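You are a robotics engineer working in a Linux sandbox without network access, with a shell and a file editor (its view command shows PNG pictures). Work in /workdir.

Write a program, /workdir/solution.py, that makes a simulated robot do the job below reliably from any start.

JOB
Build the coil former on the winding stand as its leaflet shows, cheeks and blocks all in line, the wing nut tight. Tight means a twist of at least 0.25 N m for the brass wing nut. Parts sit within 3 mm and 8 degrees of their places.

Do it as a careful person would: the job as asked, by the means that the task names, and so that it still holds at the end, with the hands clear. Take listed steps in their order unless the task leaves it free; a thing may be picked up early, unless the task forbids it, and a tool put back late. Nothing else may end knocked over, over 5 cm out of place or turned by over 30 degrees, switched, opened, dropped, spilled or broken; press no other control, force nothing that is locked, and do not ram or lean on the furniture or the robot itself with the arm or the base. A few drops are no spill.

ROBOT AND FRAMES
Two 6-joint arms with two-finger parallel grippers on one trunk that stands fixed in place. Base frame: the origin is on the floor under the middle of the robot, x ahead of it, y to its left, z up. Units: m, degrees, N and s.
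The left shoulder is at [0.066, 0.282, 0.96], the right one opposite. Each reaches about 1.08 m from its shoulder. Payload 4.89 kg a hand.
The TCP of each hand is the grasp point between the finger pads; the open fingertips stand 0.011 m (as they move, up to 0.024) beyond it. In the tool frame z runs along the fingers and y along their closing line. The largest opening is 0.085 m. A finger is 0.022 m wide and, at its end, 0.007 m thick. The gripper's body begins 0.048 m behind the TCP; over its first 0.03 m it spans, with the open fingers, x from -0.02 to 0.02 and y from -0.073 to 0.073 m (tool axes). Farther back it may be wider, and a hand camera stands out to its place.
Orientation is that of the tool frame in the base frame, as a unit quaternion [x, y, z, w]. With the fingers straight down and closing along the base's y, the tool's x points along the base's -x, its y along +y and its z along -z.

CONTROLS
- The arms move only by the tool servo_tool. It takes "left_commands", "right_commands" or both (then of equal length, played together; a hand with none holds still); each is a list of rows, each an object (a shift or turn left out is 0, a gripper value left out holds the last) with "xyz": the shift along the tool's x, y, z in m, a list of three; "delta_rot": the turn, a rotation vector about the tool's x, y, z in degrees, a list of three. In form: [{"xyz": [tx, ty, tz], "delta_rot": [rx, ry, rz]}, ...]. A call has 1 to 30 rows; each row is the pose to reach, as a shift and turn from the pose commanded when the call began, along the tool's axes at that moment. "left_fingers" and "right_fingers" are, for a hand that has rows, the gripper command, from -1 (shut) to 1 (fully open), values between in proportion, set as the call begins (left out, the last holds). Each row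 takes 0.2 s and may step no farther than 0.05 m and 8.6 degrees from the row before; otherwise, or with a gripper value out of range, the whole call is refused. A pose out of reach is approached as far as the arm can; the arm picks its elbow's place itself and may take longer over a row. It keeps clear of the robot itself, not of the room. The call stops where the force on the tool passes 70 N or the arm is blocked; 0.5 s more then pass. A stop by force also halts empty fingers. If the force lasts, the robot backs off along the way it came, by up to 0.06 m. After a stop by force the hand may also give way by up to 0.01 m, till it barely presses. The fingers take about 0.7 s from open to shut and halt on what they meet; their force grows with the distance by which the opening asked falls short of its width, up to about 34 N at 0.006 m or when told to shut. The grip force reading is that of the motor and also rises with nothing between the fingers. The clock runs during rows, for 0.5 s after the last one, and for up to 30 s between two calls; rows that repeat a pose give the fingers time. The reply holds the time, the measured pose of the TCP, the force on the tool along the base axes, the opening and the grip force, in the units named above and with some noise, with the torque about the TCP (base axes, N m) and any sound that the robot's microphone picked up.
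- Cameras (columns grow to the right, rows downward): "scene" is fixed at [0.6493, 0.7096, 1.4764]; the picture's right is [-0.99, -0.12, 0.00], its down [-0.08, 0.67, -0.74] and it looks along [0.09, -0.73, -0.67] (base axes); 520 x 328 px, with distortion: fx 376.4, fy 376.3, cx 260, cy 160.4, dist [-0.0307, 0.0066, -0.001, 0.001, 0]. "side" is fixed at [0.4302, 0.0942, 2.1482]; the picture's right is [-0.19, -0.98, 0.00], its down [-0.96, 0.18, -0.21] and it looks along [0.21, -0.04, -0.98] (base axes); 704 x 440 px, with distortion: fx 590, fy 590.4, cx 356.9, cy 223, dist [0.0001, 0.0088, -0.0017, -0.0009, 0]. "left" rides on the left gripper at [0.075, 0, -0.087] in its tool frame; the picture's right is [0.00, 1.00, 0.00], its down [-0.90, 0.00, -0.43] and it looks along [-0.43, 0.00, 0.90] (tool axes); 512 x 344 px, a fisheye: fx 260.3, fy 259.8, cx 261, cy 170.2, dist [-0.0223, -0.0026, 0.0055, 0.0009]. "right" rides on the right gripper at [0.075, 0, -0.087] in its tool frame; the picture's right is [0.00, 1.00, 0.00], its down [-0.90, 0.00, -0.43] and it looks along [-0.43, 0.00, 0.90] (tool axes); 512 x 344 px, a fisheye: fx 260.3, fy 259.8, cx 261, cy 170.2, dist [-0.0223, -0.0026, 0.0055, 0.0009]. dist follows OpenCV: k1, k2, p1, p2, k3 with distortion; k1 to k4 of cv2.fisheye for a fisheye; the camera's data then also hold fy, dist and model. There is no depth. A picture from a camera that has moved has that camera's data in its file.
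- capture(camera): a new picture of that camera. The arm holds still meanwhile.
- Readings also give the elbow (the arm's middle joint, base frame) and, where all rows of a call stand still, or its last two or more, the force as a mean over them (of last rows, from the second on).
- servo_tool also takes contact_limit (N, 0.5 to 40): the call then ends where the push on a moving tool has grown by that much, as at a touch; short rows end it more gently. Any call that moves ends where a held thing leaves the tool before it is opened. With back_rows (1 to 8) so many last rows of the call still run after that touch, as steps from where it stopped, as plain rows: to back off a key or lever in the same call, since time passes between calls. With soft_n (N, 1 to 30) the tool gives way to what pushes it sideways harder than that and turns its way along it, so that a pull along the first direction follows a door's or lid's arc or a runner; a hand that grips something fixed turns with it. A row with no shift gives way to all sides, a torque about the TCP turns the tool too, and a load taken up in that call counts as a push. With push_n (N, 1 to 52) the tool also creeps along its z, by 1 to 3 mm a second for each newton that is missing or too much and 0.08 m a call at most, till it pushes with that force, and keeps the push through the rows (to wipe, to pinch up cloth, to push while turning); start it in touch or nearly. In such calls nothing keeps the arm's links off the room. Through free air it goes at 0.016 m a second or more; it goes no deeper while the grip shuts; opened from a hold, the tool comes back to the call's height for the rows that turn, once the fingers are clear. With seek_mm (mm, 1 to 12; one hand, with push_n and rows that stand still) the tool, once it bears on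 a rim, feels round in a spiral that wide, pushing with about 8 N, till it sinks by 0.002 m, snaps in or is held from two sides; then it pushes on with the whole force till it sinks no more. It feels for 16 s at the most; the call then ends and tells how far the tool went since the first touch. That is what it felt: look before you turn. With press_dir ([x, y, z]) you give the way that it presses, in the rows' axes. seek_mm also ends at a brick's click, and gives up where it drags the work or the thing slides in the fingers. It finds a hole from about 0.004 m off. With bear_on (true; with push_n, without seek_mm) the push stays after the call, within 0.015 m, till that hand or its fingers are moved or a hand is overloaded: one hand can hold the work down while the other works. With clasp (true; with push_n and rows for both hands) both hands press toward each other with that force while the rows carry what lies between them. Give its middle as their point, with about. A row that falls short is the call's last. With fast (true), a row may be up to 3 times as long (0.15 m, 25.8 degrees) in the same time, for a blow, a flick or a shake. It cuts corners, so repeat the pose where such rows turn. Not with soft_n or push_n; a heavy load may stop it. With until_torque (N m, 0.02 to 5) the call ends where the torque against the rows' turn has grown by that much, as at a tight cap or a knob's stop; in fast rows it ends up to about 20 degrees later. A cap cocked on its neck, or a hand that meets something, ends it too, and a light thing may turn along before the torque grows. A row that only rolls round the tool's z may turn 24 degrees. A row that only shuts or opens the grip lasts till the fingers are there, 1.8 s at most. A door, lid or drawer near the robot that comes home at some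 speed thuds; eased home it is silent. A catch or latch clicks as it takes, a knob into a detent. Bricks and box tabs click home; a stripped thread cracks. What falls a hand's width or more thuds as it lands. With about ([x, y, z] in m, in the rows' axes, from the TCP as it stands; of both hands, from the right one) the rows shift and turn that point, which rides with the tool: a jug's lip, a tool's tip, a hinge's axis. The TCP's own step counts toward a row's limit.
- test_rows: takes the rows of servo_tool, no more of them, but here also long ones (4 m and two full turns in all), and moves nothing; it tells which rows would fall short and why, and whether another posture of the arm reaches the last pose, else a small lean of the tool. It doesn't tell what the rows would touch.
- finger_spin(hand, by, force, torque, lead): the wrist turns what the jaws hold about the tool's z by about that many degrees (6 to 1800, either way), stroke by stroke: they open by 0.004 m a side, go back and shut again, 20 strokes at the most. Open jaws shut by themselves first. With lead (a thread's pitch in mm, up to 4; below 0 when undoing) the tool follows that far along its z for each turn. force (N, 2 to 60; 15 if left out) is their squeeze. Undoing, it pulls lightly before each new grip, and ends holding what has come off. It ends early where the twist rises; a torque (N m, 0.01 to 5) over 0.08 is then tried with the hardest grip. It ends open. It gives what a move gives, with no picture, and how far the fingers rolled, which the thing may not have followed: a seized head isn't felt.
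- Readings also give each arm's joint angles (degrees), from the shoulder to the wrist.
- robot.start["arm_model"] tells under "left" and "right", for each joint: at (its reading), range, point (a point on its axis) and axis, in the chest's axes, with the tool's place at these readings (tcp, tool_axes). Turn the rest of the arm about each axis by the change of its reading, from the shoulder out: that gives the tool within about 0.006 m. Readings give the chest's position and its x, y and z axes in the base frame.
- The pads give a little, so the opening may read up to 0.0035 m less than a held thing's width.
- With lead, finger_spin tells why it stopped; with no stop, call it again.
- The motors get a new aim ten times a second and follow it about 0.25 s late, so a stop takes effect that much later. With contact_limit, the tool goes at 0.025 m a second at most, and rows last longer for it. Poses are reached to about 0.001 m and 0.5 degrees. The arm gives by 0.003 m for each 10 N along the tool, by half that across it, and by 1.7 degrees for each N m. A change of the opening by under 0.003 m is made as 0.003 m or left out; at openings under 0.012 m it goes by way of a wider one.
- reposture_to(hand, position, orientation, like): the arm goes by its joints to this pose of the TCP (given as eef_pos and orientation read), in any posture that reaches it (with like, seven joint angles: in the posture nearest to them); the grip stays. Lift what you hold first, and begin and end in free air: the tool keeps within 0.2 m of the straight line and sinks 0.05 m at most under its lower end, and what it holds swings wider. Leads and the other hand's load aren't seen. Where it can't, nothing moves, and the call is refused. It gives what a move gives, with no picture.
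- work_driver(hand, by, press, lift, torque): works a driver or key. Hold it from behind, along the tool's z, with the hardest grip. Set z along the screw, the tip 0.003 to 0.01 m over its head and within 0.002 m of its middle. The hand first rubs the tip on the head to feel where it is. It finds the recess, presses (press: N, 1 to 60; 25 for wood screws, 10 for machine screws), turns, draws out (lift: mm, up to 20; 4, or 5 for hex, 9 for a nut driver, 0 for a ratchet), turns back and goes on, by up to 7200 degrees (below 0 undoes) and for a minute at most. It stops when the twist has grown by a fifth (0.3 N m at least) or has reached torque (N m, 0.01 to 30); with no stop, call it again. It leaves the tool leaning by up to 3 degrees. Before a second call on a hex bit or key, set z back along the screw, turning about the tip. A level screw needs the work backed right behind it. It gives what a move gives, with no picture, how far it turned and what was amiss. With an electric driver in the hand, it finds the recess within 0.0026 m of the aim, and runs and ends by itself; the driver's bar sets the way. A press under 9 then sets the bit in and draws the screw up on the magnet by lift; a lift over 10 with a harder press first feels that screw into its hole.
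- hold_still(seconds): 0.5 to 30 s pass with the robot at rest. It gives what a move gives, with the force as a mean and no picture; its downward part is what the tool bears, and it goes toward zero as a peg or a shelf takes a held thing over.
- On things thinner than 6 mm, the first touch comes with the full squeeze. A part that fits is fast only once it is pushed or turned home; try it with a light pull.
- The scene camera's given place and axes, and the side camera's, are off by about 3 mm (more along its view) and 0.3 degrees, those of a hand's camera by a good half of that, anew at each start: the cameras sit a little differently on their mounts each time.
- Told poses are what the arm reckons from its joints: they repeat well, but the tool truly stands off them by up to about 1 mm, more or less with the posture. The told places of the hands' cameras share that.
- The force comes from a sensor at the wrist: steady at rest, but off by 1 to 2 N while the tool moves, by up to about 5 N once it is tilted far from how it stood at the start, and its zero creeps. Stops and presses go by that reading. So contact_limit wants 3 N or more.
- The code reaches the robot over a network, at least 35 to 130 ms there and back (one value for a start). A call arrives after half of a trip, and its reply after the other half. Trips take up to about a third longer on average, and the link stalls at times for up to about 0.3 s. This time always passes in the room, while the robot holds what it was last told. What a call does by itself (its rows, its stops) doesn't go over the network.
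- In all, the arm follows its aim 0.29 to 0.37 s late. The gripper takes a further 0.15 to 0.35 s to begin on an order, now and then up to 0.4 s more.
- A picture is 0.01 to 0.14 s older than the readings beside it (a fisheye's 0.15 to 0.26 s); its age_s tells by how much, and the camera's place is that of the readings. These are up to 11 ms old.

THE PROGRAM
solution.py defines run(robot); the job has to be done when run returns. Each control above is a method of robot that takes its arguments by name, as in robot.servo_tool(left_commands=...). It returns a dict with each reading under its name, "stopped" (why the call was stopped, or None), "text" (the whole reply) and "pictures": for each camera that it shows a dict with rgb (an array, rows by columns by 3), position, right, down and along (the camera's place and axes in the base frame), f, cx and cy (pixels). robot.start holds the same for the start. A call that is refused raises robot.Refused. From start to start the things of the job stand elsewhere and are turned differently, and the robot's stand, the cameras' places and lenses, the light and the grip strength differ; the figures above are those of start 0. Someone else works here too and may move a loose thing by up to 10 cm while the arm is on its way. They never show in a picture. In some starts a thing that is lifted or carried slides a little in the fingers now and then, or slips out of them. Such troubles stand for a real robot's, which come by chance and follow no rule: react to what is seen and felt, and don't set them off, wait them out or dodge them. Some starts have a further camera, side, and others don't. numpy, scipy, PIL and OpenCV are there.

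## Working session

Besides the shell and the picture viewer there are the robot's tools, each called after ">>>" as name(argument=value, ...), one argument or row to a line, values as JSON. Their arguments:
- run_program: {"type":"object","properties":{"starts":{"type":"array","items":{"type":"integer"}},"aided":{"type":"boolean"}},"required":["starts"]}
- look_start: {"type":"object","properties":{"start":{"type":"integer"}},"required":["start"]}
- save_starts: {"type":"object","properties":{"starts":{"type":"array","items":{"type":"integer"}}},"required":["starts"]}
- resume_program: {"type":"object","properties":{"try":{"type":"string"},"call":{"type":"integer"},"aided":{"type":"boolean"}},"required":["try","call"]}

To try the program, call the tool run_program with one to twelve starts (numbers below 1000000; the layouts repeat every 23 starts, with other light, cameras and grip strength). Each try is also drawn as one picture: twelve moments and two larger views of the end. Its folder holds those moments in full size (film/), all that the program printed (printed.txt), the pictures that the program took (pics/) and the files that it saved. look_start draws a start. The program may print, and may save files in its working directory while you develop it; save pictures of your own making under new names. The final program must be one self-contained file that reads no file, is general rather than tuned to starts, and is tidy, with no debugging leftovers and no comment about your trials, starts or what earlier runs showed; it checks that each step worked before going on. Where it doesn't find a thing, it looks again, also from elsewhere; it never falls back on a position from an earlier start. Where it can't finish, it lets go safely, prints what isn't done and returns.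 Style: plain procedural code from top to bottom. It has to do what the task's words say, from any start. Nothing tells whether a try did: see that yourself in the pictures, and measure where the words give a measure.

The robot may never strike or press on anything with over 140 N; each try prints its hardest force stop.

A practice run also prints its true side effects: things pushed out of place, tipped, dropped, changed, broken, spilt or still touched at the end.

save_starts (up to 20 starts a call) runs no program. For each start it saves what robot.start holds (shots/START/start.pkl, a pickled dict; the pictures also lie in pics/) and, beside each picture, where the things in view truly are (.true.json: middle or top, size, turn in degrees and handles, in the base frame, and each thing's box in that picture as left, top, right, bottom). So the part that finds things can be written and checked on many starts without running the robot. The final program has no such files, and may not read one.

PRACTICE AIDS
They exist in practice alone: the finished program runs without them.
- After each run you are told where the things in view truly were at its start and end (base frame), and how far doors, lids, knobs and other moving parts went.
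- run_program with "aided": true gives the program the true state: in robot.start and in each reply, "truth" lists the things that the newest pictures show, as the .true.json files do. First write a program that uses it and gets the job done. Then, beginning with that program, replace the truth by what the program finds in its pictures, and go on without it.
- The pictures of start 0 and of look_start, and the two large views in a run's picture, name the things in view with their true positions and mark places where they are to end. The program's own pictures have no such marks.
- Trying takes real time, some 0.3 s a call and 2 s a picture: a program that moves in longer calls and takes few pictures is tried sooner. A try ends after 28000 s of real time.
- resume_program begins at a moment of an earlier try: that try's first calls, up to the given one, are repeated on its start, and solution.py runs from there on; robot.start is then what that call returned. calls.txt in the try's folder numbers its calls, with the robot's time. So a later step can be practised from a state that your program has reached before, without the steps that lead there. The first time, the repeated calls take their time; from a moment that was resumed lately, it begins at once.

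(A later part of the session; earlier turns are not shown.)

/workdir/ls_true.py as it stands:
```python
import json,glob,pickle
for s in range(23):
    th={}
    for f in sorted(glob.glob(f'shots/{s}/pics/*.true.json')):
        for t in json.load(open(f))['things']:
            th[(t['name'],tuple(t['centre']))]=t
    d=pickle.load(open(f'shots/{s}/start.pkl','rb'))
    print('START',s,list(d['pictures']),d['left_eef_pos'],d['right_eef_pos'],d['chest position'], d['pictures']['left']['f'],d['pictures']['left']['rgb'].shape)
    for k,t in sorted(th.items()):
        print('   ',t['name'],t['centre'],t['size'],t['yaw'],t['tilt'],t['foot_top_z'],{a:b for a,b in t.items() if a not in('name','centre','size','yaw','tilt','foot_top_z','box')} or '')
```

View /workdir/v/side_a.png

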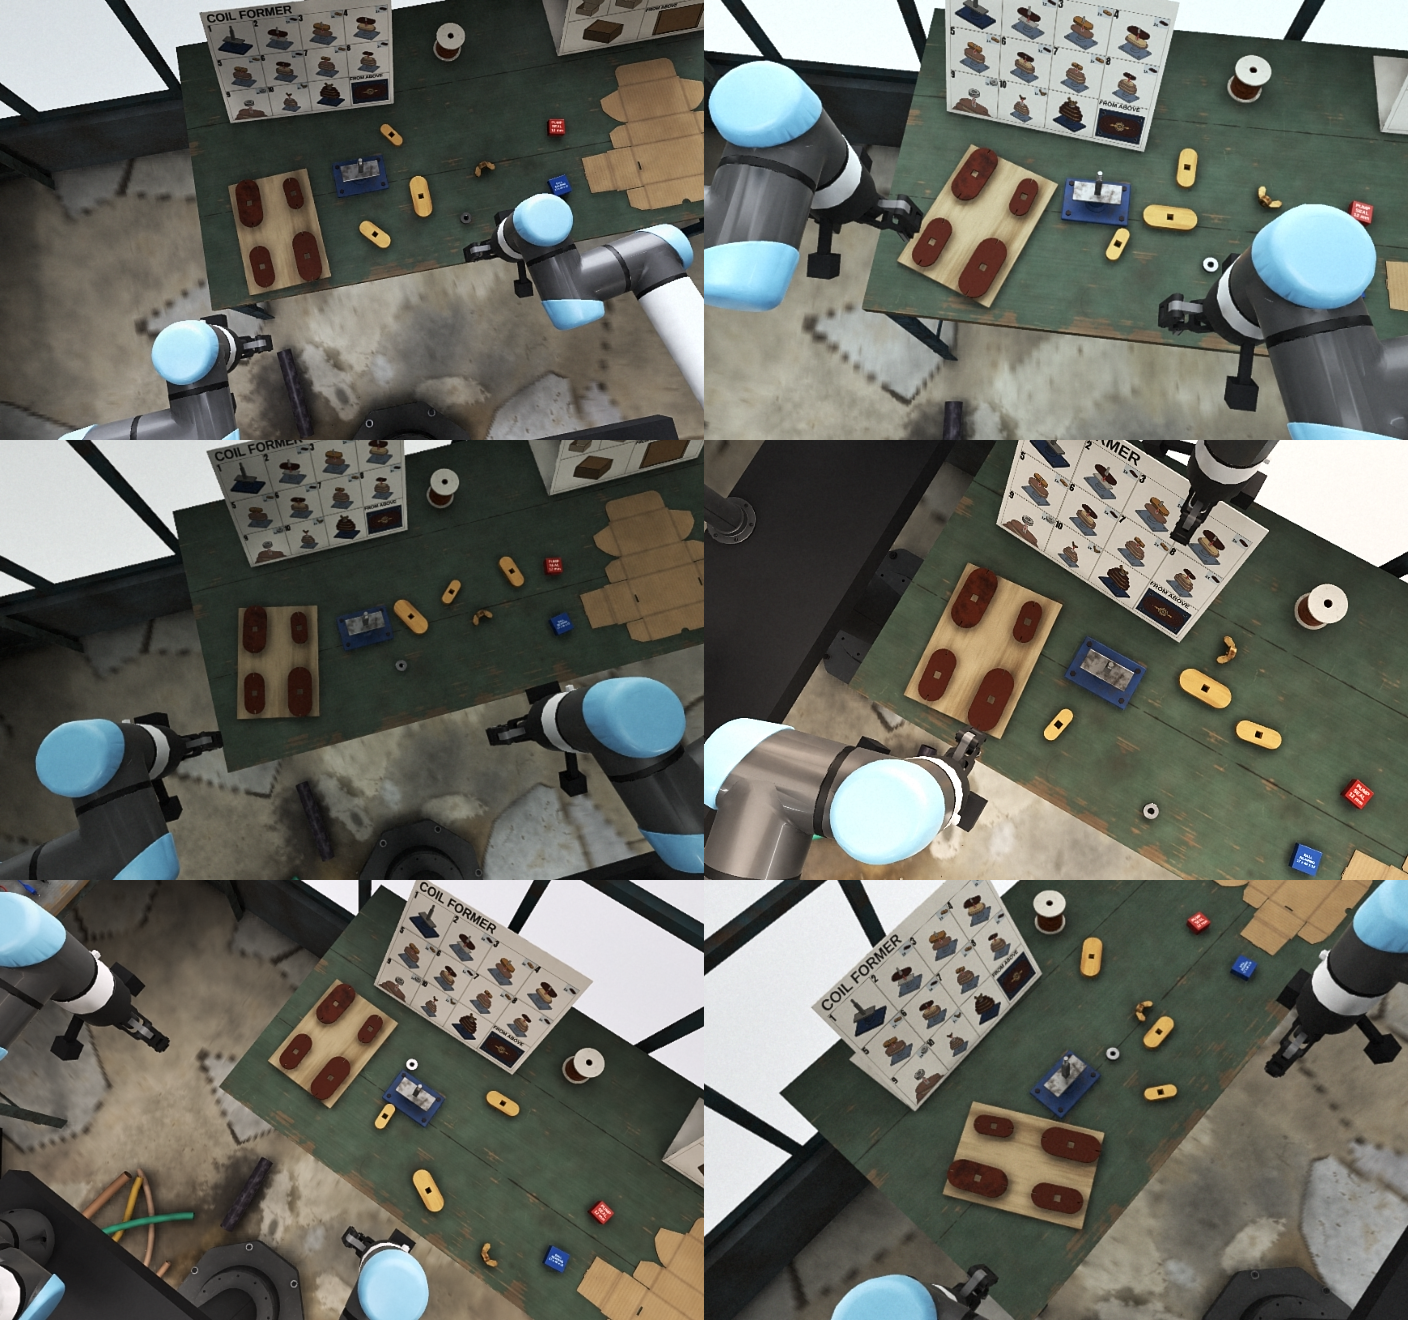

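View /workdir/v/side_b.png

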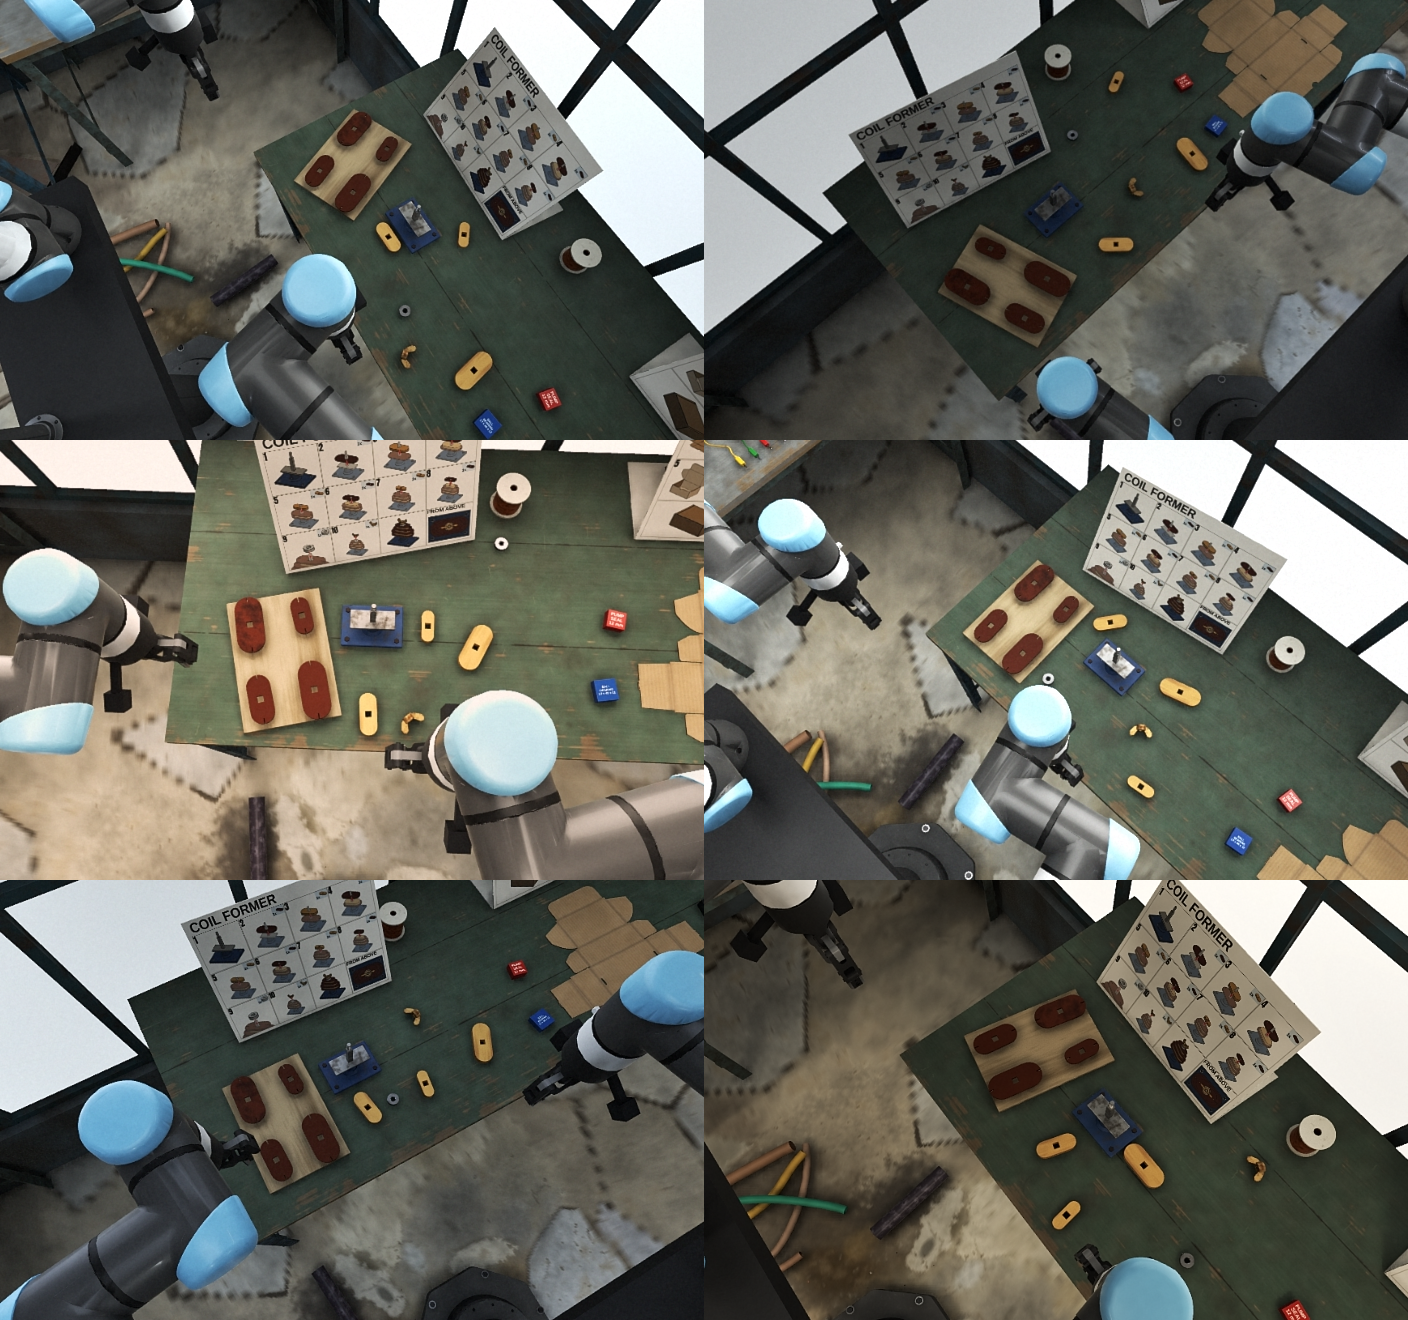

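View /workdir/v/side_c.png

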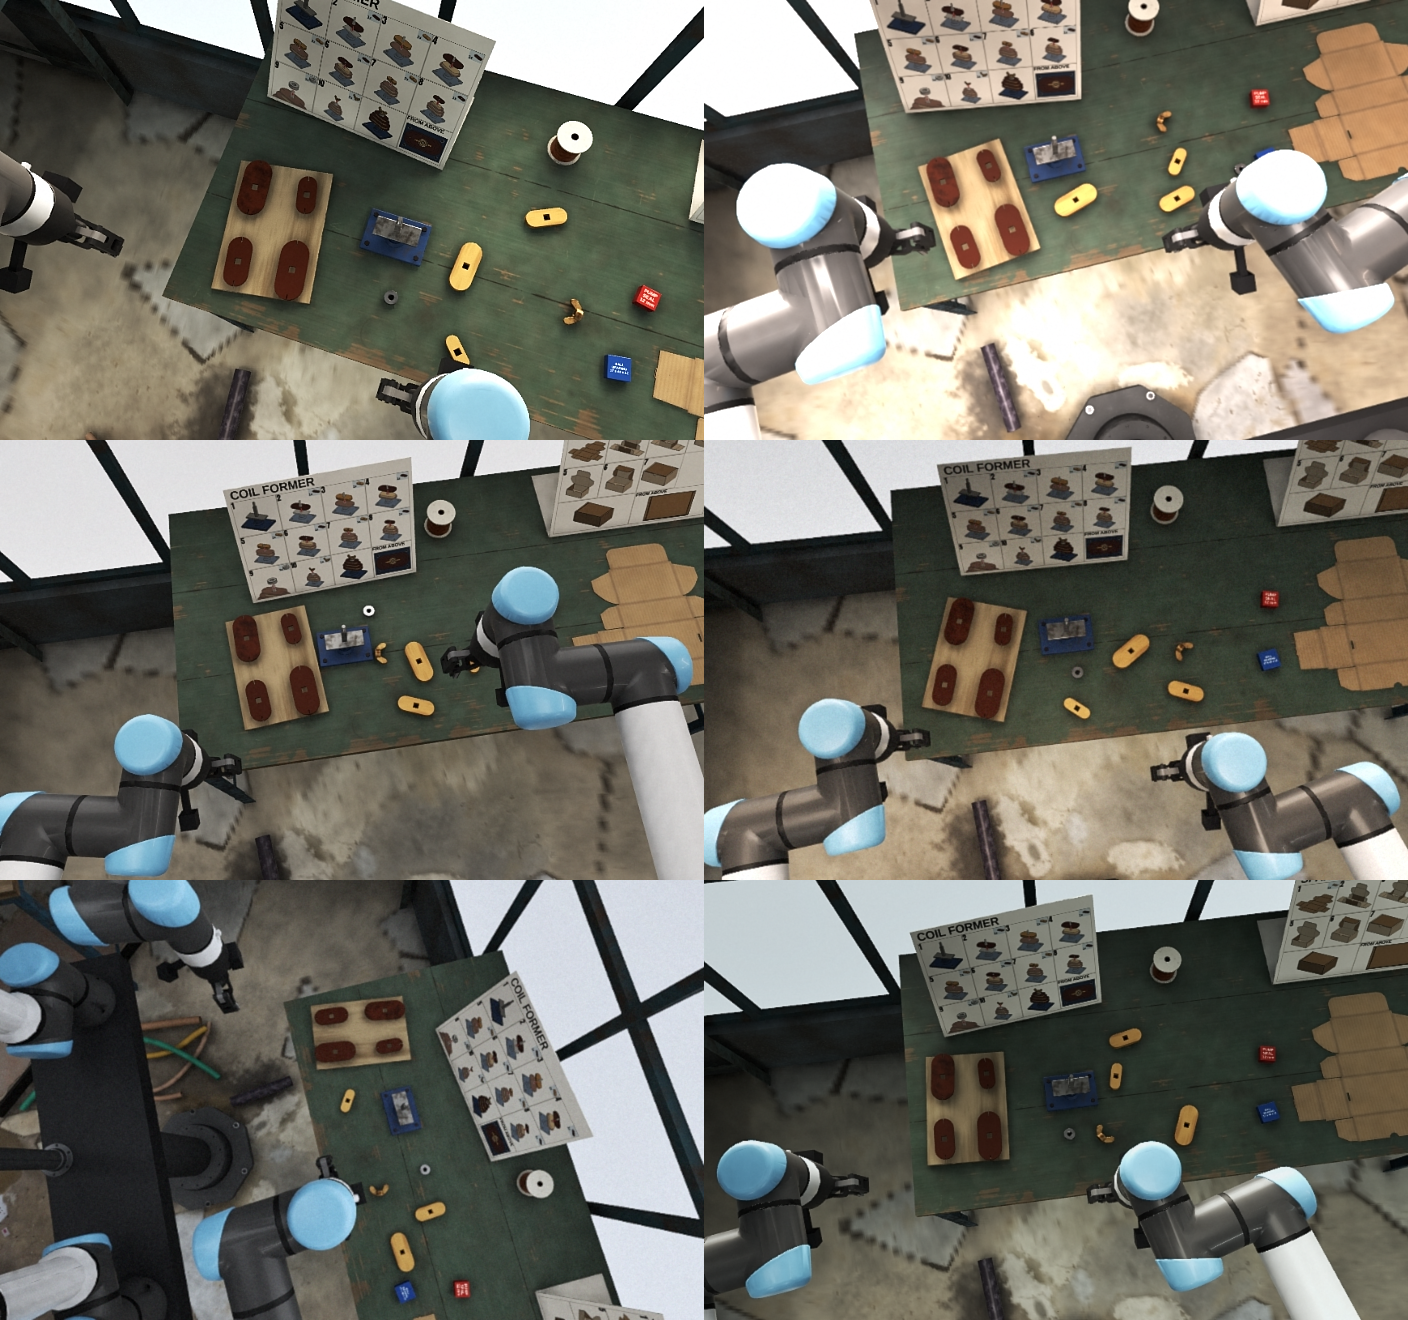

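View /workdir/v/side_d.png

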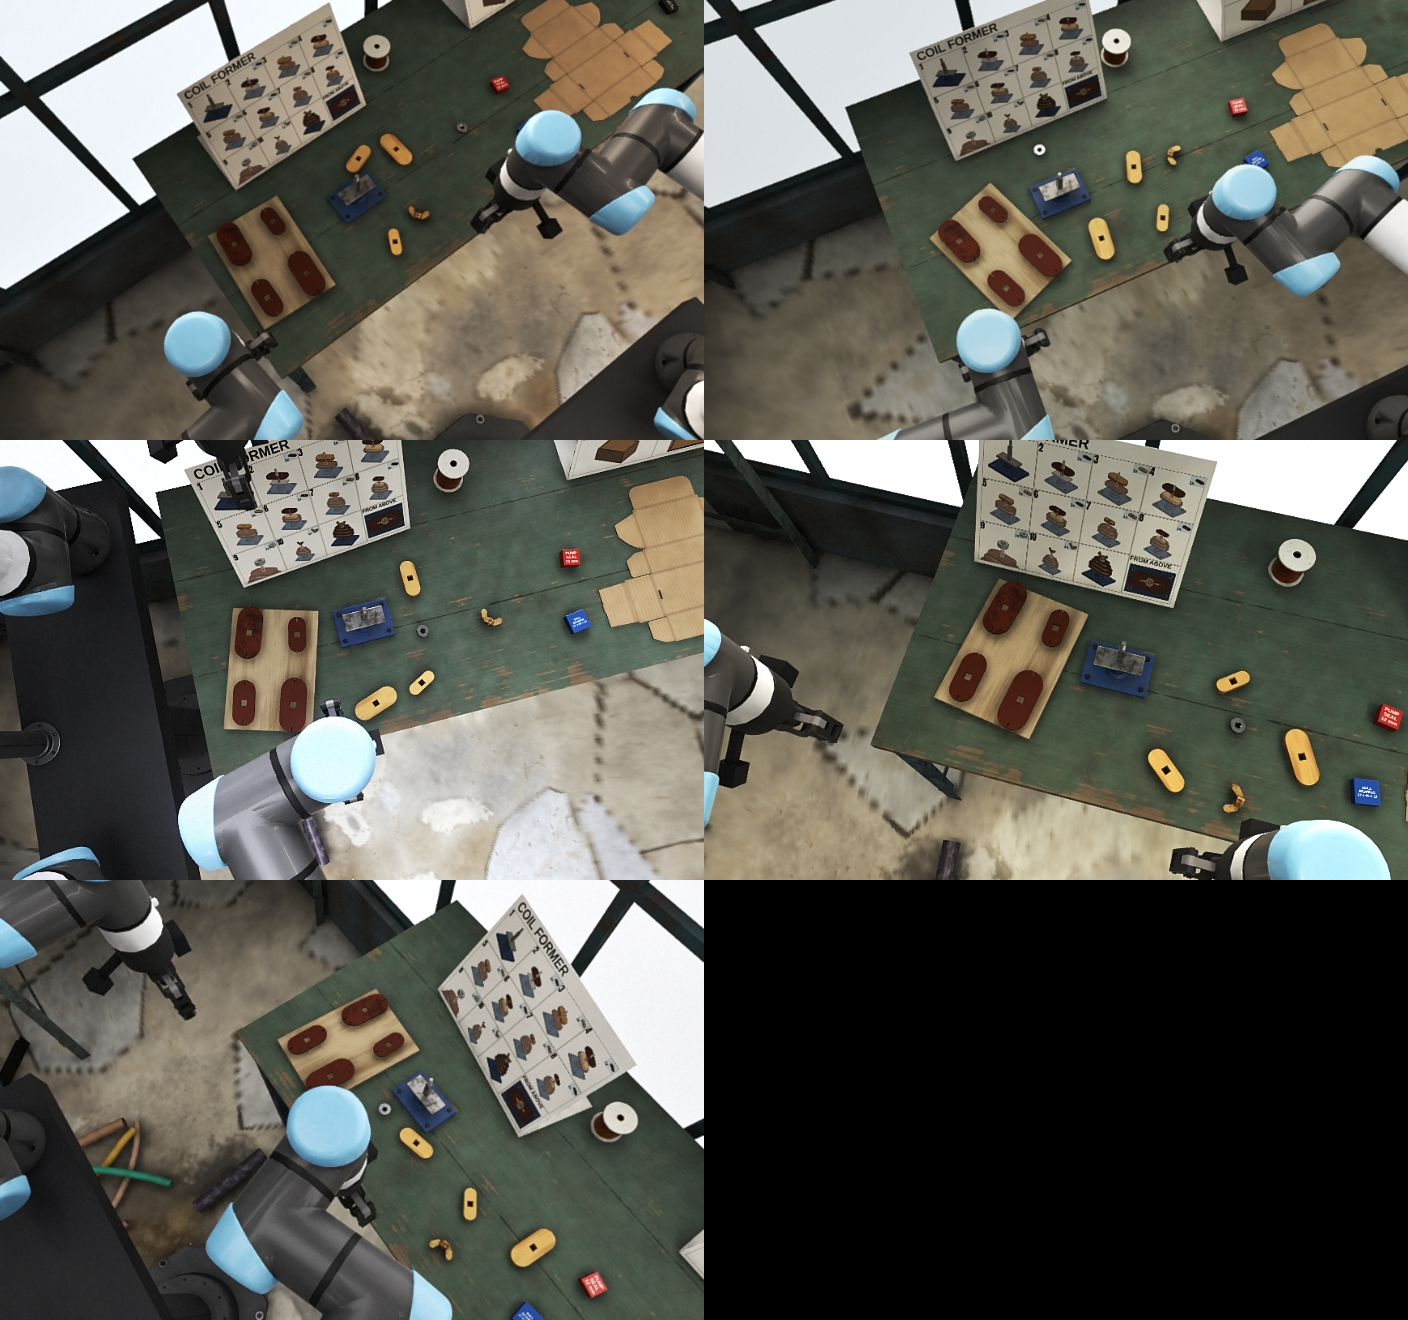

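```bash
cd /workdir; python3 ls_true.py | grep -E "START|stand|leaflet|spool|nut"
```

```text
START 0 ['scene', 'right', 'left', 'side'] [0.4711, 0.3034, 1.1302] [0.5622, -0.201, 1.0484] [0.0001, -0.0001, 0.9599] 260.3 (344, 512, 3)
    brass wing nut [0.81, -0.296, 0.742] [0.054, 0.023, 0.028] -75.0 90 [0.73, 0.753] 
START 1 ['scene', 'right', 'left', 'side'] [0.6253, 0.2952, 1.0926] [0.5429, -0.1392, 1.1027] [0.0, -0.0, 0.96] 260.3 (344, 512, 3)
    brass wing nut [0.891, -0.323, 0.742] [0.054, 0.023, 0.028] 48.0 90 [0.73, 0.753] 
START 2 ['scene', 'right', 'left', 'side'] [0.6411, 0.3781, 1.0814] [0.537, -0.1597, 1.1179] [0.0002, -0.0, 0.9602] 260.3 (344, 512, 3)
    brass wing nut [0.8, -0.281, 0.742] [0.054, 0.023, 0.028] -76.0 90 [0.73, 0.753] 
START 3 ['scene', 'right', 'left', 'side'] [0.6337, 0.318, 1.0664] [0.5372, -0.1617, 1.1022] [0.0, -0.0001, 0.9598] 260.3 (344, 512, 3)
    brass wing nut [0.82, 0.247, 0.742] [0.054, 0.023, 0.028] -81.0 90 [0.73, 0.753] 
    coil former leaflet [0.533, 0.33, 0.863] [0.42, 0.193, 0.265] -4.0 0 [0.73, 0.995] 
    white wire spool [0.93, 0.4, 0.763] [0.072, 0.072, 0.066] 0.0 0 [0.73, 0.796] 
START 4 ['scene', 'right', 'left', 'side'] [0.5843, 0.3186, 1.1499] [0.519, -0.2097, 1.0443] [-0.0001, -0.0, 0.9599] 260.3 (344, 512, 3)
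    brass wing nut [0.644, -0.44, 0.742] [0.054, 0.023, 0.028] 55.0 90 [0.73, 0.753] 
START 5 ['scene', 'right', 'left', 'side'] [0.6534, 0.4459, 1.0967] [0.5476, -0.1185, 1.1175] [-0.0002, 0.0001, 0.9598] 260.3 (344, 512, 3)
    brass wing nut [0.834, -0.232, 0.742] [0.054, 0.023, 0.028] -74.0 90 [0.73, 0.753] 
START 6 ['scene', 'right', 'left', 'side'] [0.5571, 0.3775, 1.1116] [0.5413, -0.1455, 1.0646] [0.0001, -0.0, 0.9601] 260.3 (344, 512, 3)
    brass wing nut [0.658, -0.258, 0.742] [0.054, 0.023, 0.028] 39.0 90 [0.73, 0.753] 
START 7 ['scene', 'right', 'left', 'side'] [0.4845, 0.3609, 1.0982] [0.5467, -0.1244, 1.1161] [0.0001, 0.0, 0.9599] 260.3 (344, 512, 3)
    brass wing nut [0.75, -0.133, 0.742] [0.054, 0.023, 0.028] -17.0 90 [0.73, 0.753] 
START 8 ['scene', 'right', 'left', 'side'] [0.686, 0.2818, 1.0562] [0.5457, -0.1273, 1.1507] [0.0, -0.0001, 0.9599] 260.3 (344, 512, 3)
    brass wing nut [0.651, -0.125, 0.742] [0.054, 0.023, 0.028] -49.0 90 [0.73, 0.753] 
START 9 ['scene', 'right', 'left', 'side'] [0.4918, 0.2694, 1.1277] [0.5328, -0.1742, 1.1382] [-0.0001, 0.0001, 0.9599] 260.3 (344, 512, 3)
    brass wing nut [0.77, -0.245, 0.742] [0.054, 0.023, 0.028] -54.0 90 [0.73, 0.753] 
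START 10 ['scene', 'right', 'left', 'side'] [0.6698, 0.3762, 1.0689] [0.5392, -0.1531, 1.0668] [-0.0001, -0.0, 0.96] 260.3 (344, 512, 3)
    brass wing nut [0.894, -0.145, 0.742] [0.054, 0.023, 0.028] -174.0 90 [0.73, 0.753] 
START 11 ['scene', 'right', 'left', 'side'] [0.5977, 0.4197, 1.143] [0.6187, -0.1893, 1.047] [0.0001, -0.0001, 0.96] 260.3 (344, 512, 3)
    brass wing nut [1.025, -0.21, 0.742] [0.054, 0.023, 0.028] -115.0 90 [0.73, 0.753] 
START 12 ['scene', 'right', 'left', 'side'] [0.6157, 0.4222, 1.0755] [0.5503, -0.1061, 1.0871] [-0.0, 0.0002, 0.9599] 260.3 (344, 512, 3)
    brass wing nut [0.807, -0.368, 0.742] [0.054, 0.023, 0.028] 172.0 90 [0.73, 0.753] 
START 13 ['scene', 'right', 'left', 'side'] [0.6287, 0.3536, 1.1098] [0.5487, -0.1125, 1.0596] [0.0001, -0.0001, 0.96] 260.3 (344, 512, 3)
    brass wing nut [0.879, -0.211, 0.742] [0.054, 0.023, 0.028] -32.0 90 [0.73, 0.753] 
START 14 ['scene', 'right', 'left', 'side'] [0.5263, 0.1934, 1.0715] [0.6275, -0.2999, 1.137] [0.0001, -0.0002, 0.96] 260.3 (344, 512, 3)
    brass wing nut [0.817, -0.174, 0.742] [0.054, 0.023, 0.028] -6.0 90 [0.73, 0.753] 
START 15 ['scene', 'right', 'left', 'side'] [0.6361, 0.3467, 1.102] [0.5366, -0.1628, 1.0817] [-0.0001, -0.0001, 0.96] 260.3 (344, 512, 3)
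    brass wing nut [0.828, -0.266, 0.742] [0.054, 0.023, 0.028] -48.0 90 [0.73, 0.753] 
START 16 ['scene', 'right', 'left', 'side'] [0.5208, 0.2076, 1.0969] [0.6341, -0.2541, 1.1165] [-0.0, 0.0001, 0.9597] 260.3 (344, 512, 3)
    brass wing nut [0.731, -0.294, 0.742] [0.054, 0.023, 0.028] 173.0 90 [0.73, 0.753] 
START 17 ['scene', 'right', 'left', 'side'] [0.6056, 0.3635, 1.1385] [0.5415, -0.1448, 1.1246] [-0.0003, -0.0001, 0.96] 260.3 (344, 512, 3)
    brass wing nut [0.726, -0.156, 0.742] [0.054, 0.023, 0.028] 35.0 90 [0.73, 0.753] 
START 18 ['scene', 'right', 'left', 'side'] [0.5829, 0.3459, 1.1394] [0.5322, -0.1761, 1.1491] [0.0, -0.0001, 0.9598] 260.3 (344, 512, 3)
    brass wing nut [0.717, -0.185, 0.742] [0.054, 0.023, 0.028] 37.0 90 [0.73, 0.753] 
START 19 ['scene', 'right', 'left', 'side'] [0.4973, 0.2574, 1.0863] [0.5447, -0.1325, 1.0614] [0.0001, 0.0, 0.96] 260.3 (344, 512, 3)
    brass wing nut [0.828, -0.289, 0.742] [0.054, 0.023, 0.028] -41.0 90 [0.73, 0.753] 
START 20 ['scene', 'right', 'left', 'side'] [0.4904, 0.272, 1.1392] [0.5375, -0.1586, 1.0801] [-0.0, 0.0001, 0.9598] 260.3 (344, 512, 3)
    brass wing nut [0.926, 0.036, 0.742] [0.054, 0.023, 0.028] 135.0 90 [0.73, 0.753] 
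    coil former leaflet [0.586, 0.37, 0.863] [0.42, 0.193, 0.265] 6.0 0 [0.73, 0.995] 
START 21 ['scene', 'right', 'left', 'side'] [0.5924, 0.4494, 1.0488] [0.5475, -0.1206, 1.0735] [0.0001, -0.0, 0.9599] 260.3 (344, 512, 3)
    brass wing nut [0.708, -0.196, 0.742] [0.054, 0.023, 0.028] 168.0 90 [0.73, 0.753] 
START 22 ['scene', 'right', 'left', 'side'] [0.5103, 0.3055, 1.1154] [0.5519, -0.0992, 1.0851] [0.0, 0.0001, 0.9599] 260.3 (344, 512, 3)
    brass wing nut [0.678, -0.268, 0.742] [0.054, 0.023, 0.028] -71.0 90 [0.73, 0.753] 
```

```bash
cd /workdir; cat > lib0.py <<'E'
import numpy as np, cv2, pickle, time
from scipy.spatial.transform import Rotation as Rot

def rays(pic, uv):
    uv = np.asarray(uv, float).reshape(-1, 1, 2)
    K = np.array([[pic['f'], 0, pic['cx']], [0, pic.get('fy', pic['f']), pic['cy']], [0, 0, 1.0]])
    d = np.asarray(pic.get('dist', np.zeros(5)), float)
    if pic.get('model') == 'fisheye':
        n = cv2.fisheye.undistortPoints(uv, K, d)
    else:
        n = cv2.undistortPoints(uv, K, d)
    n = n.reshape(-1, 2)
    r = n[:, :1] * np.array(pic['right']) + n[:, 1:] * np.array(pic['down']) + np.array(pic['along'])
    return r / np.linalg.norm(r, axis=1, keepdims=True)

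def on_plane(pic, uv, z):
    r = rays(pic, uv); p = np.array(pic['position'])
    return p + r * ((z - p[2]) / r[:, 2:3])

def project(pic, P):
    P = np.asarray(P, float)
    q = (P - np.array(pic['position'])) @ np.array([pic['right'], pic['down'], pic['along']]).T
    d = np.asarray(pic.get('dist', np.zeros(5)), float)
    x, y, z = q[..., 0], q[..., 1], q[..., 2]
    if pic.get('model') == 'fisheye':
        r = np.hypot(x, y) + 1e-12
        t = np.arctan2(r, z); t2 = t * t
        s = t * (1 + t2 * (d[0] + t2 * (d[1] + t2 * (d[2] + t2 * d[3])))) / r
        a, b = x * s, y * s
    else:
        z = np.maximum(z, 1e-3)
        x, y = x / z, y / z
        r2 = np.minimum(x * x + y * y, 3)
        s = 1 + r2 * (d[0] + r2 * (d[1] + r2 * d[4]))
        a = x * s + 2 * d[2] * x * y + d[3] * (r2 + 2 * x * x)
        b = y * s + d[2] * (r2 + 2 * y * y) + 2 * d[3] * x * y
    return np.stack([pic['f'] * a + pic['cx'], pic.get('fy', pic['f']) * b + pic['cy']], -1)

S = {}
def down(yaw=0, tilt=0):
    return Rot.from_euler('z', yaw, degrees=True) * Rot.from_euler('y', -tilt, degrees=True) * Rot.from_quat([0, 1, 0, 0])
def note(r):
    for k, v in r.items():
        if k != 'pictures': S[k] = v
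    return r
def pose(h):
    return np.array(S[h + '_eef_pos']), Rot.from_quat(S[h + '_orientation'])
def goto(robot, h, p, R, step=0.04, turn=8, fingers=None, hold=0, **kw):
    p0, R0 = pose(h)
    d = R0.inv().apply(np.array(p) - p0); w = (R0.inv() * R).as_rotvec(degrees=True)
    n = int(max(1, np.ceil(np.linalg.norm(d) / step), np.ceil(np.linalg.norm(w) / turn)))
    if n + hold > 30:
        f = 28 / n
        goto(robot, h, p0 + R0.apply(d * f*0.9), R0 * Rot.from_rotvec(w * f*0.9, degrees=True), step, turn, fingers, 0, **kw)
        return goto(robot, h, p, R, step, turn, fingers, hold, **kw)
    rows = [{'xyz': (d * i / n).tolist(), 'delta_rot': (w * i / n).tolist()} for i in list(range(1, n + 1)) + [n] * hold]
    a = {h + '_commands': rows}
    if fingers is not None: a[h + '_fingers'] = fingers
    return note(robot.servo_tool(**a, **kw))
CAM = np.array([0.075, 0, -0.087]); LOOK = np.array([-0.43, 0, 0.903])
def cam_at(target, dist, R):
    return np.array(target) - R.apply(LOOK) * dist - R.apply(CAM)
E
cat > t.py <<'E'
from lib0 import *
d=pickle.load(open('shots/0/start.pkl','rb'))
p=d['pictures']['side']
print(on_plane(p,[[231,123],[394,103]],0.73), on_plane(p,[[200,12]],0.995))
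print(on_plane(p,[[332,161],[384,153],[389,190],[337,198]],0.74))
p2=d['pictures']['scene']
def tri(pics,uvs):
    A=np.zeros((3,3));b=np.zeros(3)
    for p,uv in zip(pics,uvs):
        r=rays(p,uv)[0];M=np.eye(3)-np.outer(r,r);A+=M;b+=M@p['position']
    return np.linalg.solve(A,b)
print(tri([p,p2],[[360,159],[218,152]]))
E
python3 t.py
```

```text
[[ 1.04584373  0.3024163   0.73      ]
 [ 1.02089716 -0.11659453  0.73      ]] [[1.19481375 0.29204874 0.995     ]]
[[ 0.89454902  0.06814785  0.74      ]
 [ 0.89055412 -0.0635048   0.74      ]
 [ 0.79430933 -0.05661903  0.74      ]
 [ 0.79854384  0.07325385  0.74      ]]
[0.84796381 0.00606799 0.8499714 ]
```

```bash
cd /workdir; cat > e1.py <<'E'
def run(robot):
    note(robot.start)
    shots = []
    def snap(h, tag):
        r = note(robot.capture(camera=h)); shots.append((tag, r))
        print(tag, r.get('t'), r.get(h+'_eef_pos'))
    h = 'right'
    R = down(0, 30)
    goto(robot, h, [0.75, -0.05, 1.05], R)
    for y in (-0.01, 0.09, 0.19):
        for t in (0.25, 0.7):
            c = np.array([1.034 + 0.15 * t + 0.06*(y-0.09), y, 0.73 + 0.265 * t + 0.04])
            p = cam_at(c, 0.21, R)
            if t < 0.5: goto(robot, h, [p[0], p[1], 0.97], R)
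            r = goto(robot, h, p, R, hold=2); print(r['stopped'], list(r['pictures']))
            snap(h, f'leaf{y}_{t}')
    print(r['text'])
    goto(robot, h, [0.8, 0.0, 1.05], down(0, 0))
    for yaw, tilt, dist in ((0, -25, 0.25), (0, 0, 0.22), (0, 40, 0.2), (90, 0, 0.22), (90, 40, 0.2)):
        R = down(yaw, tilt)
        r = goto(robot, h, cam_at([0.848, 0.006, 0.81], dist, R), R, hold=2); print(r['stopped'])
        snap(h, f'stand{yaw}_{tilt}')
    goto(robot, h, [0.8, -0.25, 0.95], down(0, 0))
    for yaw, tilt, dist in ((0, -25, 0.18), (0, 0, 0.16), (15, 35, 0.18), (105, 30, 0.18), (-75, 20, 0.18)):
        R = down(yaw, tilt)
        if yaw == -75: goto(robot, h, [0.8, -0.29, 0.85], down(0, 0))
        r = goto(robot, h, cam_at([0.81, -0.296, 0.742], dist, R), R, hold=2); print(r['stopped'])
        snap(h, f'nut{yaw}_{tilt}')
    goto(robot, h, [0.75, -0.25, 0.9], down(0, 0))
    for tag, c in (('collar', [0.695, -0.225, 0.74]), ('block', [0.769, -0.127, 0.743])):
        R = down(0, 0)
        r = goto(robot, h, cam_at(c, 0.16, R), R, hold=2); snap(h, tag)
    goto(robot, h, [0.65, -0.25, 1.0], down(0, 0))
    h = 'left'
    for tag, c, tilt in (('cheekA', [0.673, 0.173, 0.753], 0), ('cheekB', [0.828, 0.29, 0.753], 0), ('cheekC', [0.833, 0.18, 0.753], 0), ('cheekD', [0.669, 0.283, 0.753], 0), ('cheekD2', [0.669, 0.23, 0.78], 45)):
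        R = down(0, tilt)
        r = goto(robot, h, cam_at(c, 0.18, R), R, hold=2); snap(h, tag)
    pickle.dump(shots, open('shots.pkl', 'wb'))
E
cat lib0.py e1.py > solution.py
```

```text
(no output)
```

>>> run_program(
  starts=[0],
  aided=true,
)

```text
start 0: the program ran to its end; ended at 67 s after 55 calls; force stops 0; side effects: none; picture: runs/003_start0/film.png
truly, at the start (base frame, m): large former cheek middle [0.828, 0.29, 0.75], turned 1.0 degrees; large former block middle [0.769, -0.127, 0.736], turned 180.0 degrees; large former cheek middle [0.673, 0.173, 0.75], turned 3.0 degrees; medium former block middle [0.697, 0.002, 0.736], turned 42.0 degrees; medium former cheek middle [0.669, 0.283, 0.75], turned 5.0 degrees; small former block middle [0.94, -0.088, 0.736], turned -147.0 degrees; small former cheek middle [0.833, 0.18, 0.75], turned 7.0 degrees; steel clamp collar middle [0.695, -0.225, 0.735], turned -35.0 degrees; brass wing nut middle [0.81, -0.296, 0.742], turned -75.0 degrees; blue bearing carton middle [0.73, -0.47, 0.738], turned -82.0 degrees
truly, at the end (base frame, m): large former cheek middle [0.828, 0.29, 0.75], turned 1.0 degrees; large former block middle [0.769, -0.127, 0.736], turned 180.0 degrees; large former cheek middle [0.673, 0.173, 0.75], turned 3.0 degrees; medium former block middle [0.697, 0.002, 0.736], turned 42.0 degrees; medium former cheek middle [0.669, 0.283, 0.75], turned 5.0 degrees; small former block middle [0.94, -0.088, 0.736], turned -147.0 degrees; small former cheek middle [0.833, 0.18, 0.75], turned 7.0 degrees; steel clamp collar middle [0.642, -0.152, 0.735], turned -37.0 degrees; brass wing nut middle [0.81, -0.296, 0.742], turned -75.0 degrees; ribbed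 parts board middle [0.751, 0.231, 0.739], turned -87.0 degrees; blue bearing carton middle [0.73, -0.47, 0.738], turned -82.0 degrees; red seal carton middle [0.88, -0.5, 0.74], turned -102.0 degrees; brown spares mailer left inner wall middle [0.745, -0.577, 0.731], turned to -0.0 degrees (shut 90.0, open 0.0)
truly, parts that move: brown spares mailer left inner wall turns from 90 (shut) to 0 (open) degrees: -0 at the start, -0 to -0 on the way, -0 at the end; brown spares mailer left wall top turns from 90 (shut) to 0 (open) degrees: -0 at the start, -0 to -0 on the way, -0 at the end; brown spares mailer left outer wall turns from 90 (shut) to 0 (open) degrees: -0 at the start, -0 to -0 on the way, -0 at the end; brown spares mailer left back ear turns from 90 (shut) to 0 (open) degrees: 0 at the start, 0 to 0 on the way, 0 at the end; brown spares mailer left front ear turns from 90 (shut) to 0 (open) degrees: -0 at the start, -0 to -0 on the way, -0 at the end
None []
leaf-0.01_0.25 None None
None []
leaf-0.01_0.7 None None
None []
leaf0.09_0.25 None None
None []
leaf0.09_0.7 None None
None []
leaf0.19_0.25 None None
None []
leaf0.19_0.7 None None
t: 12.3
left_eef_pos: [0.4712, 0.3035, 1.1301]
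left_orientation: [0.001, 1.0, 0.0, 0.0]
left_force: [0.4, 0.0, -0.1]
left_ft_torque: [0.01, 0.06, 0.02]
left_finger_gap: 0.0853
left_grip_force: 0.1
left_joint angles: [-2.4, -11.7, 0.0, 102.3, 90.6, 90.0, -2.5]
left_elbow: [-0.026, 0.409, 1.376]
right_eef_pos: [0.9836, -0.0028, 0.9565]
right_orientation: [-0.005, 0.963, 0.006, 0.27]
right_force: [-0.7, 0.1, -1.7]
right_ft_torque: [0.01, -0.2, -0.01]
right_finger_gap: 0.0853
right_grip_force: 0.0
right_joint angles: [18.8, 78.3, 0.0, 1.8, 110.3, 98.9, 15.9]
right_elbow: [0.452, -0.279, 1.0458]
right hand out of reach, approached as far as the arm can: row 1 (row 1: joint 3 at its end (1 is at the shoulder); short by 0.037 m and 0.0 degrees)
right joints allow a turn about the tool's z of: [150.0, -190.0]
chest position: [0.0001, -0.0001, 0.9599]
chest axes: [[1.0, 0.0, 0.0], [0.0, 1.0, 0.0], [0.0, 0.0, 1.0]]
None
stand0_-25 None None
None
stand0_0 None None
None
stand0_40 None None
None
stand90_0 None None
None
stand90_40 None None
None
nut0_-25 None None
None
nut0_0 None None
None
nut15_35 None None
None
nut105_30 None None
None
nut-75_20 None None
collar None None
block None None
cheekA None None
cheekB None None
cheekC None None
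cheekD None None
cheekD2 None None
```

```bash
cd /workdir; ls runs/003_start0 runs/003_start0/pics; head -20 runs/003_start0/calls.txt; cat > mont.py <<'E'
import sys,glob
from PIL import Image, ImageDraw
def mont(files,out,cols=2,scale=1.0,crop=None):
    ims=[]
    for f in files:
        im=Image.open(f).convert('RGB')
        if crop: im=im.crop(crop)
        im=im.resize((int(im.width*scale),int(im.height*scale)),Image.LANCZOS)
        ImageDraw.Draw(im).text((2,2),'/'.join(f.split('/')[-3::2]),fill=(255,255,0))
        ims.append(im)
    w=max(i.width for i in ims);h=max(i.height for i in ims)
    W=Image.new('RGB',(w*cols,h*((len(ims)+cols-1)//cols)))
    for i,im in enumerate(ims): W.paste(im,((i%cols)*w,(i//cols)*h))
    W.save(out)
if __name__=='__main__':
    out,cols,scale=sys.argv[1:4]; a=sys.argv[4:]; crop=None
    if ',' in a[0]: crop=tuple(map(int,a[0].split(','))); a=a[1:]
    mont(a,out,int(cols),float(scale),crop)
E
python3 mont.py v/m.png 2 1.6 $(ls runs/003_start0/pics/*right.png | sed -n 2,7p)
```

```text
runs/003_start0:
calls.txt
film
film.png
pics
printed.txt
shots.pkl
solution.py

runs/003_start0/pics:
000_left.json
000_left.png
000_right.json
000_right.png
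000_scene.json
000_scene.png
000_side.json
000_side.png
005_right.json
005_right.png
007_right.json
007_right.png
010_right.json
010_right.png
012_right.json
012_right.png
016_right.json
016_right.png
018_right.json
018_right.png
021_right.json
021_right.png
024_right.json
024_right.png
026_right.json
026_right.png
029_right.json
029_right.png
031_right.json
031_right.png
035_right.json
035_right.png
037_right.json
037_right.png
040_right.json
040_right.png
042_right.json
042_right.png
046_right.json
046_right.png
050_right.json
050_right.png
052_right.json
052_right.png
056_left.json
056_left.png
059_left.json
059_left.png
061_left.json
061_left.png
063_left.json
063_left.png
066_left.json
066_left.png
1 2.1 s servo_tool
2 4.4 s servo_tool
3 5.3 s servo_tool
4 5.4 s capture
5 6.3 s servo_tool
6 6.5 s capture
7 7.4 s servo_tool
8 8.3 s servo_tool
9 8.4 s capture
10 9.3 s servo_tool
11 9.4 s capture
12 10.3 s servo_tool
13 11.2 s servo_tool
14 11.4 s capture
15 12.3 s servo_tool
16 12.4 s capture
17 14.3 s servo_tool
18 15.2 s servo_tool
19 15.3 s capture
20 17.3 s servo_tool
```

View /workdir/v/m.png

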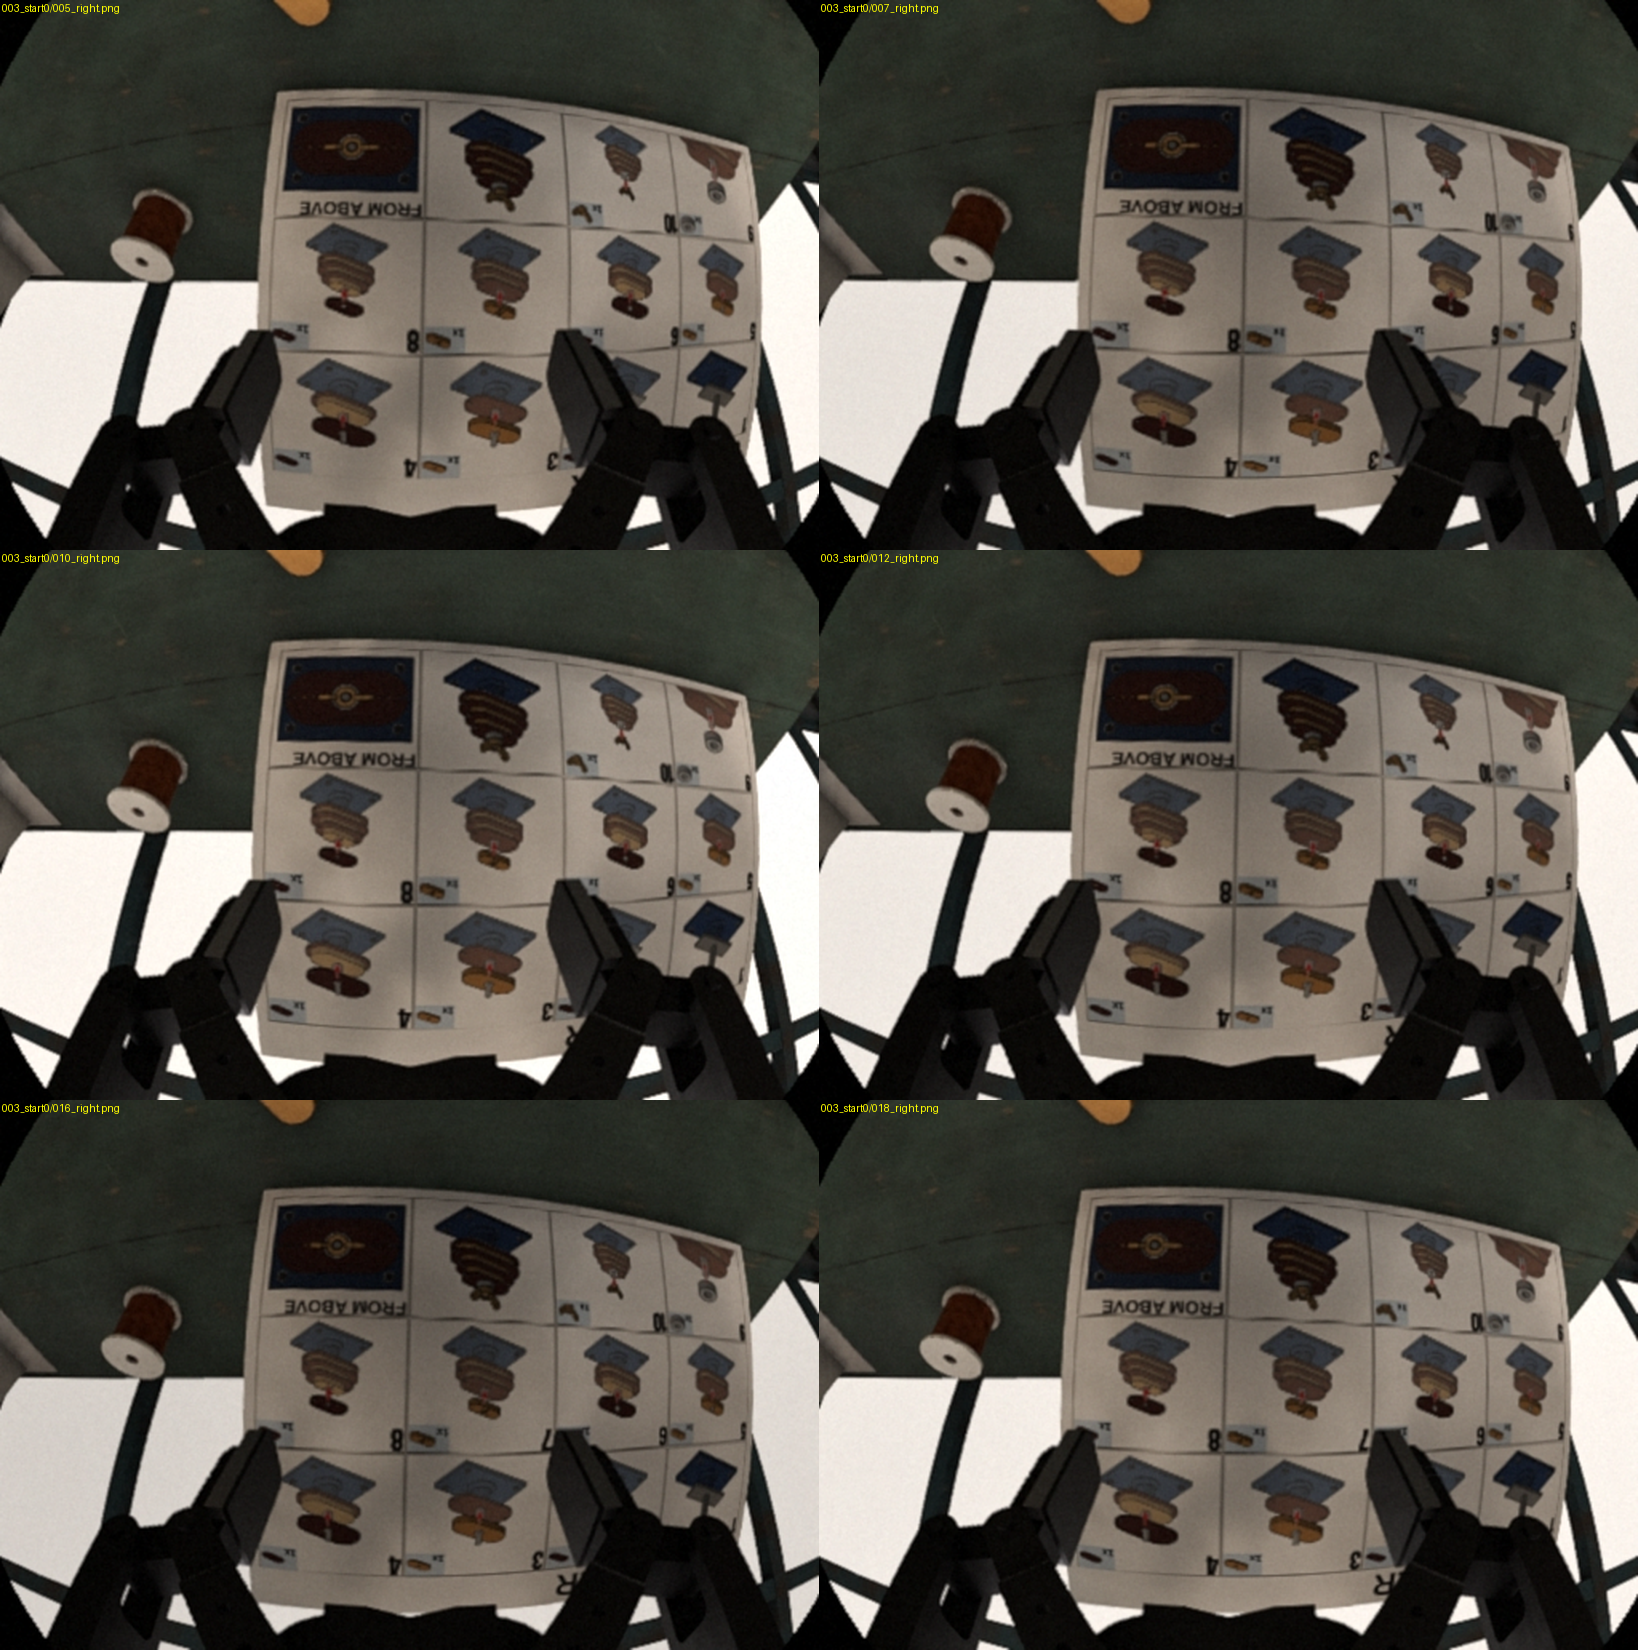

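```bash
cd /workdir; python3 mont.py v/m.png 2 1.5 $(ls runs/003_start0/pics/*right.png | sed -n 8,12p);  python3 mont.py v/m2.png 3 3 176,100,346,240 $(ls runs/003_start0/pics/*right.png | sed -n 13,17p); python3 mont.py v/m3.png 3 1 $(ls runs/003_start0/pics/*right.png | sed -n 18,19p) runs/003_start0/pics/0[56]*left.png
```

```text
(no output)
```

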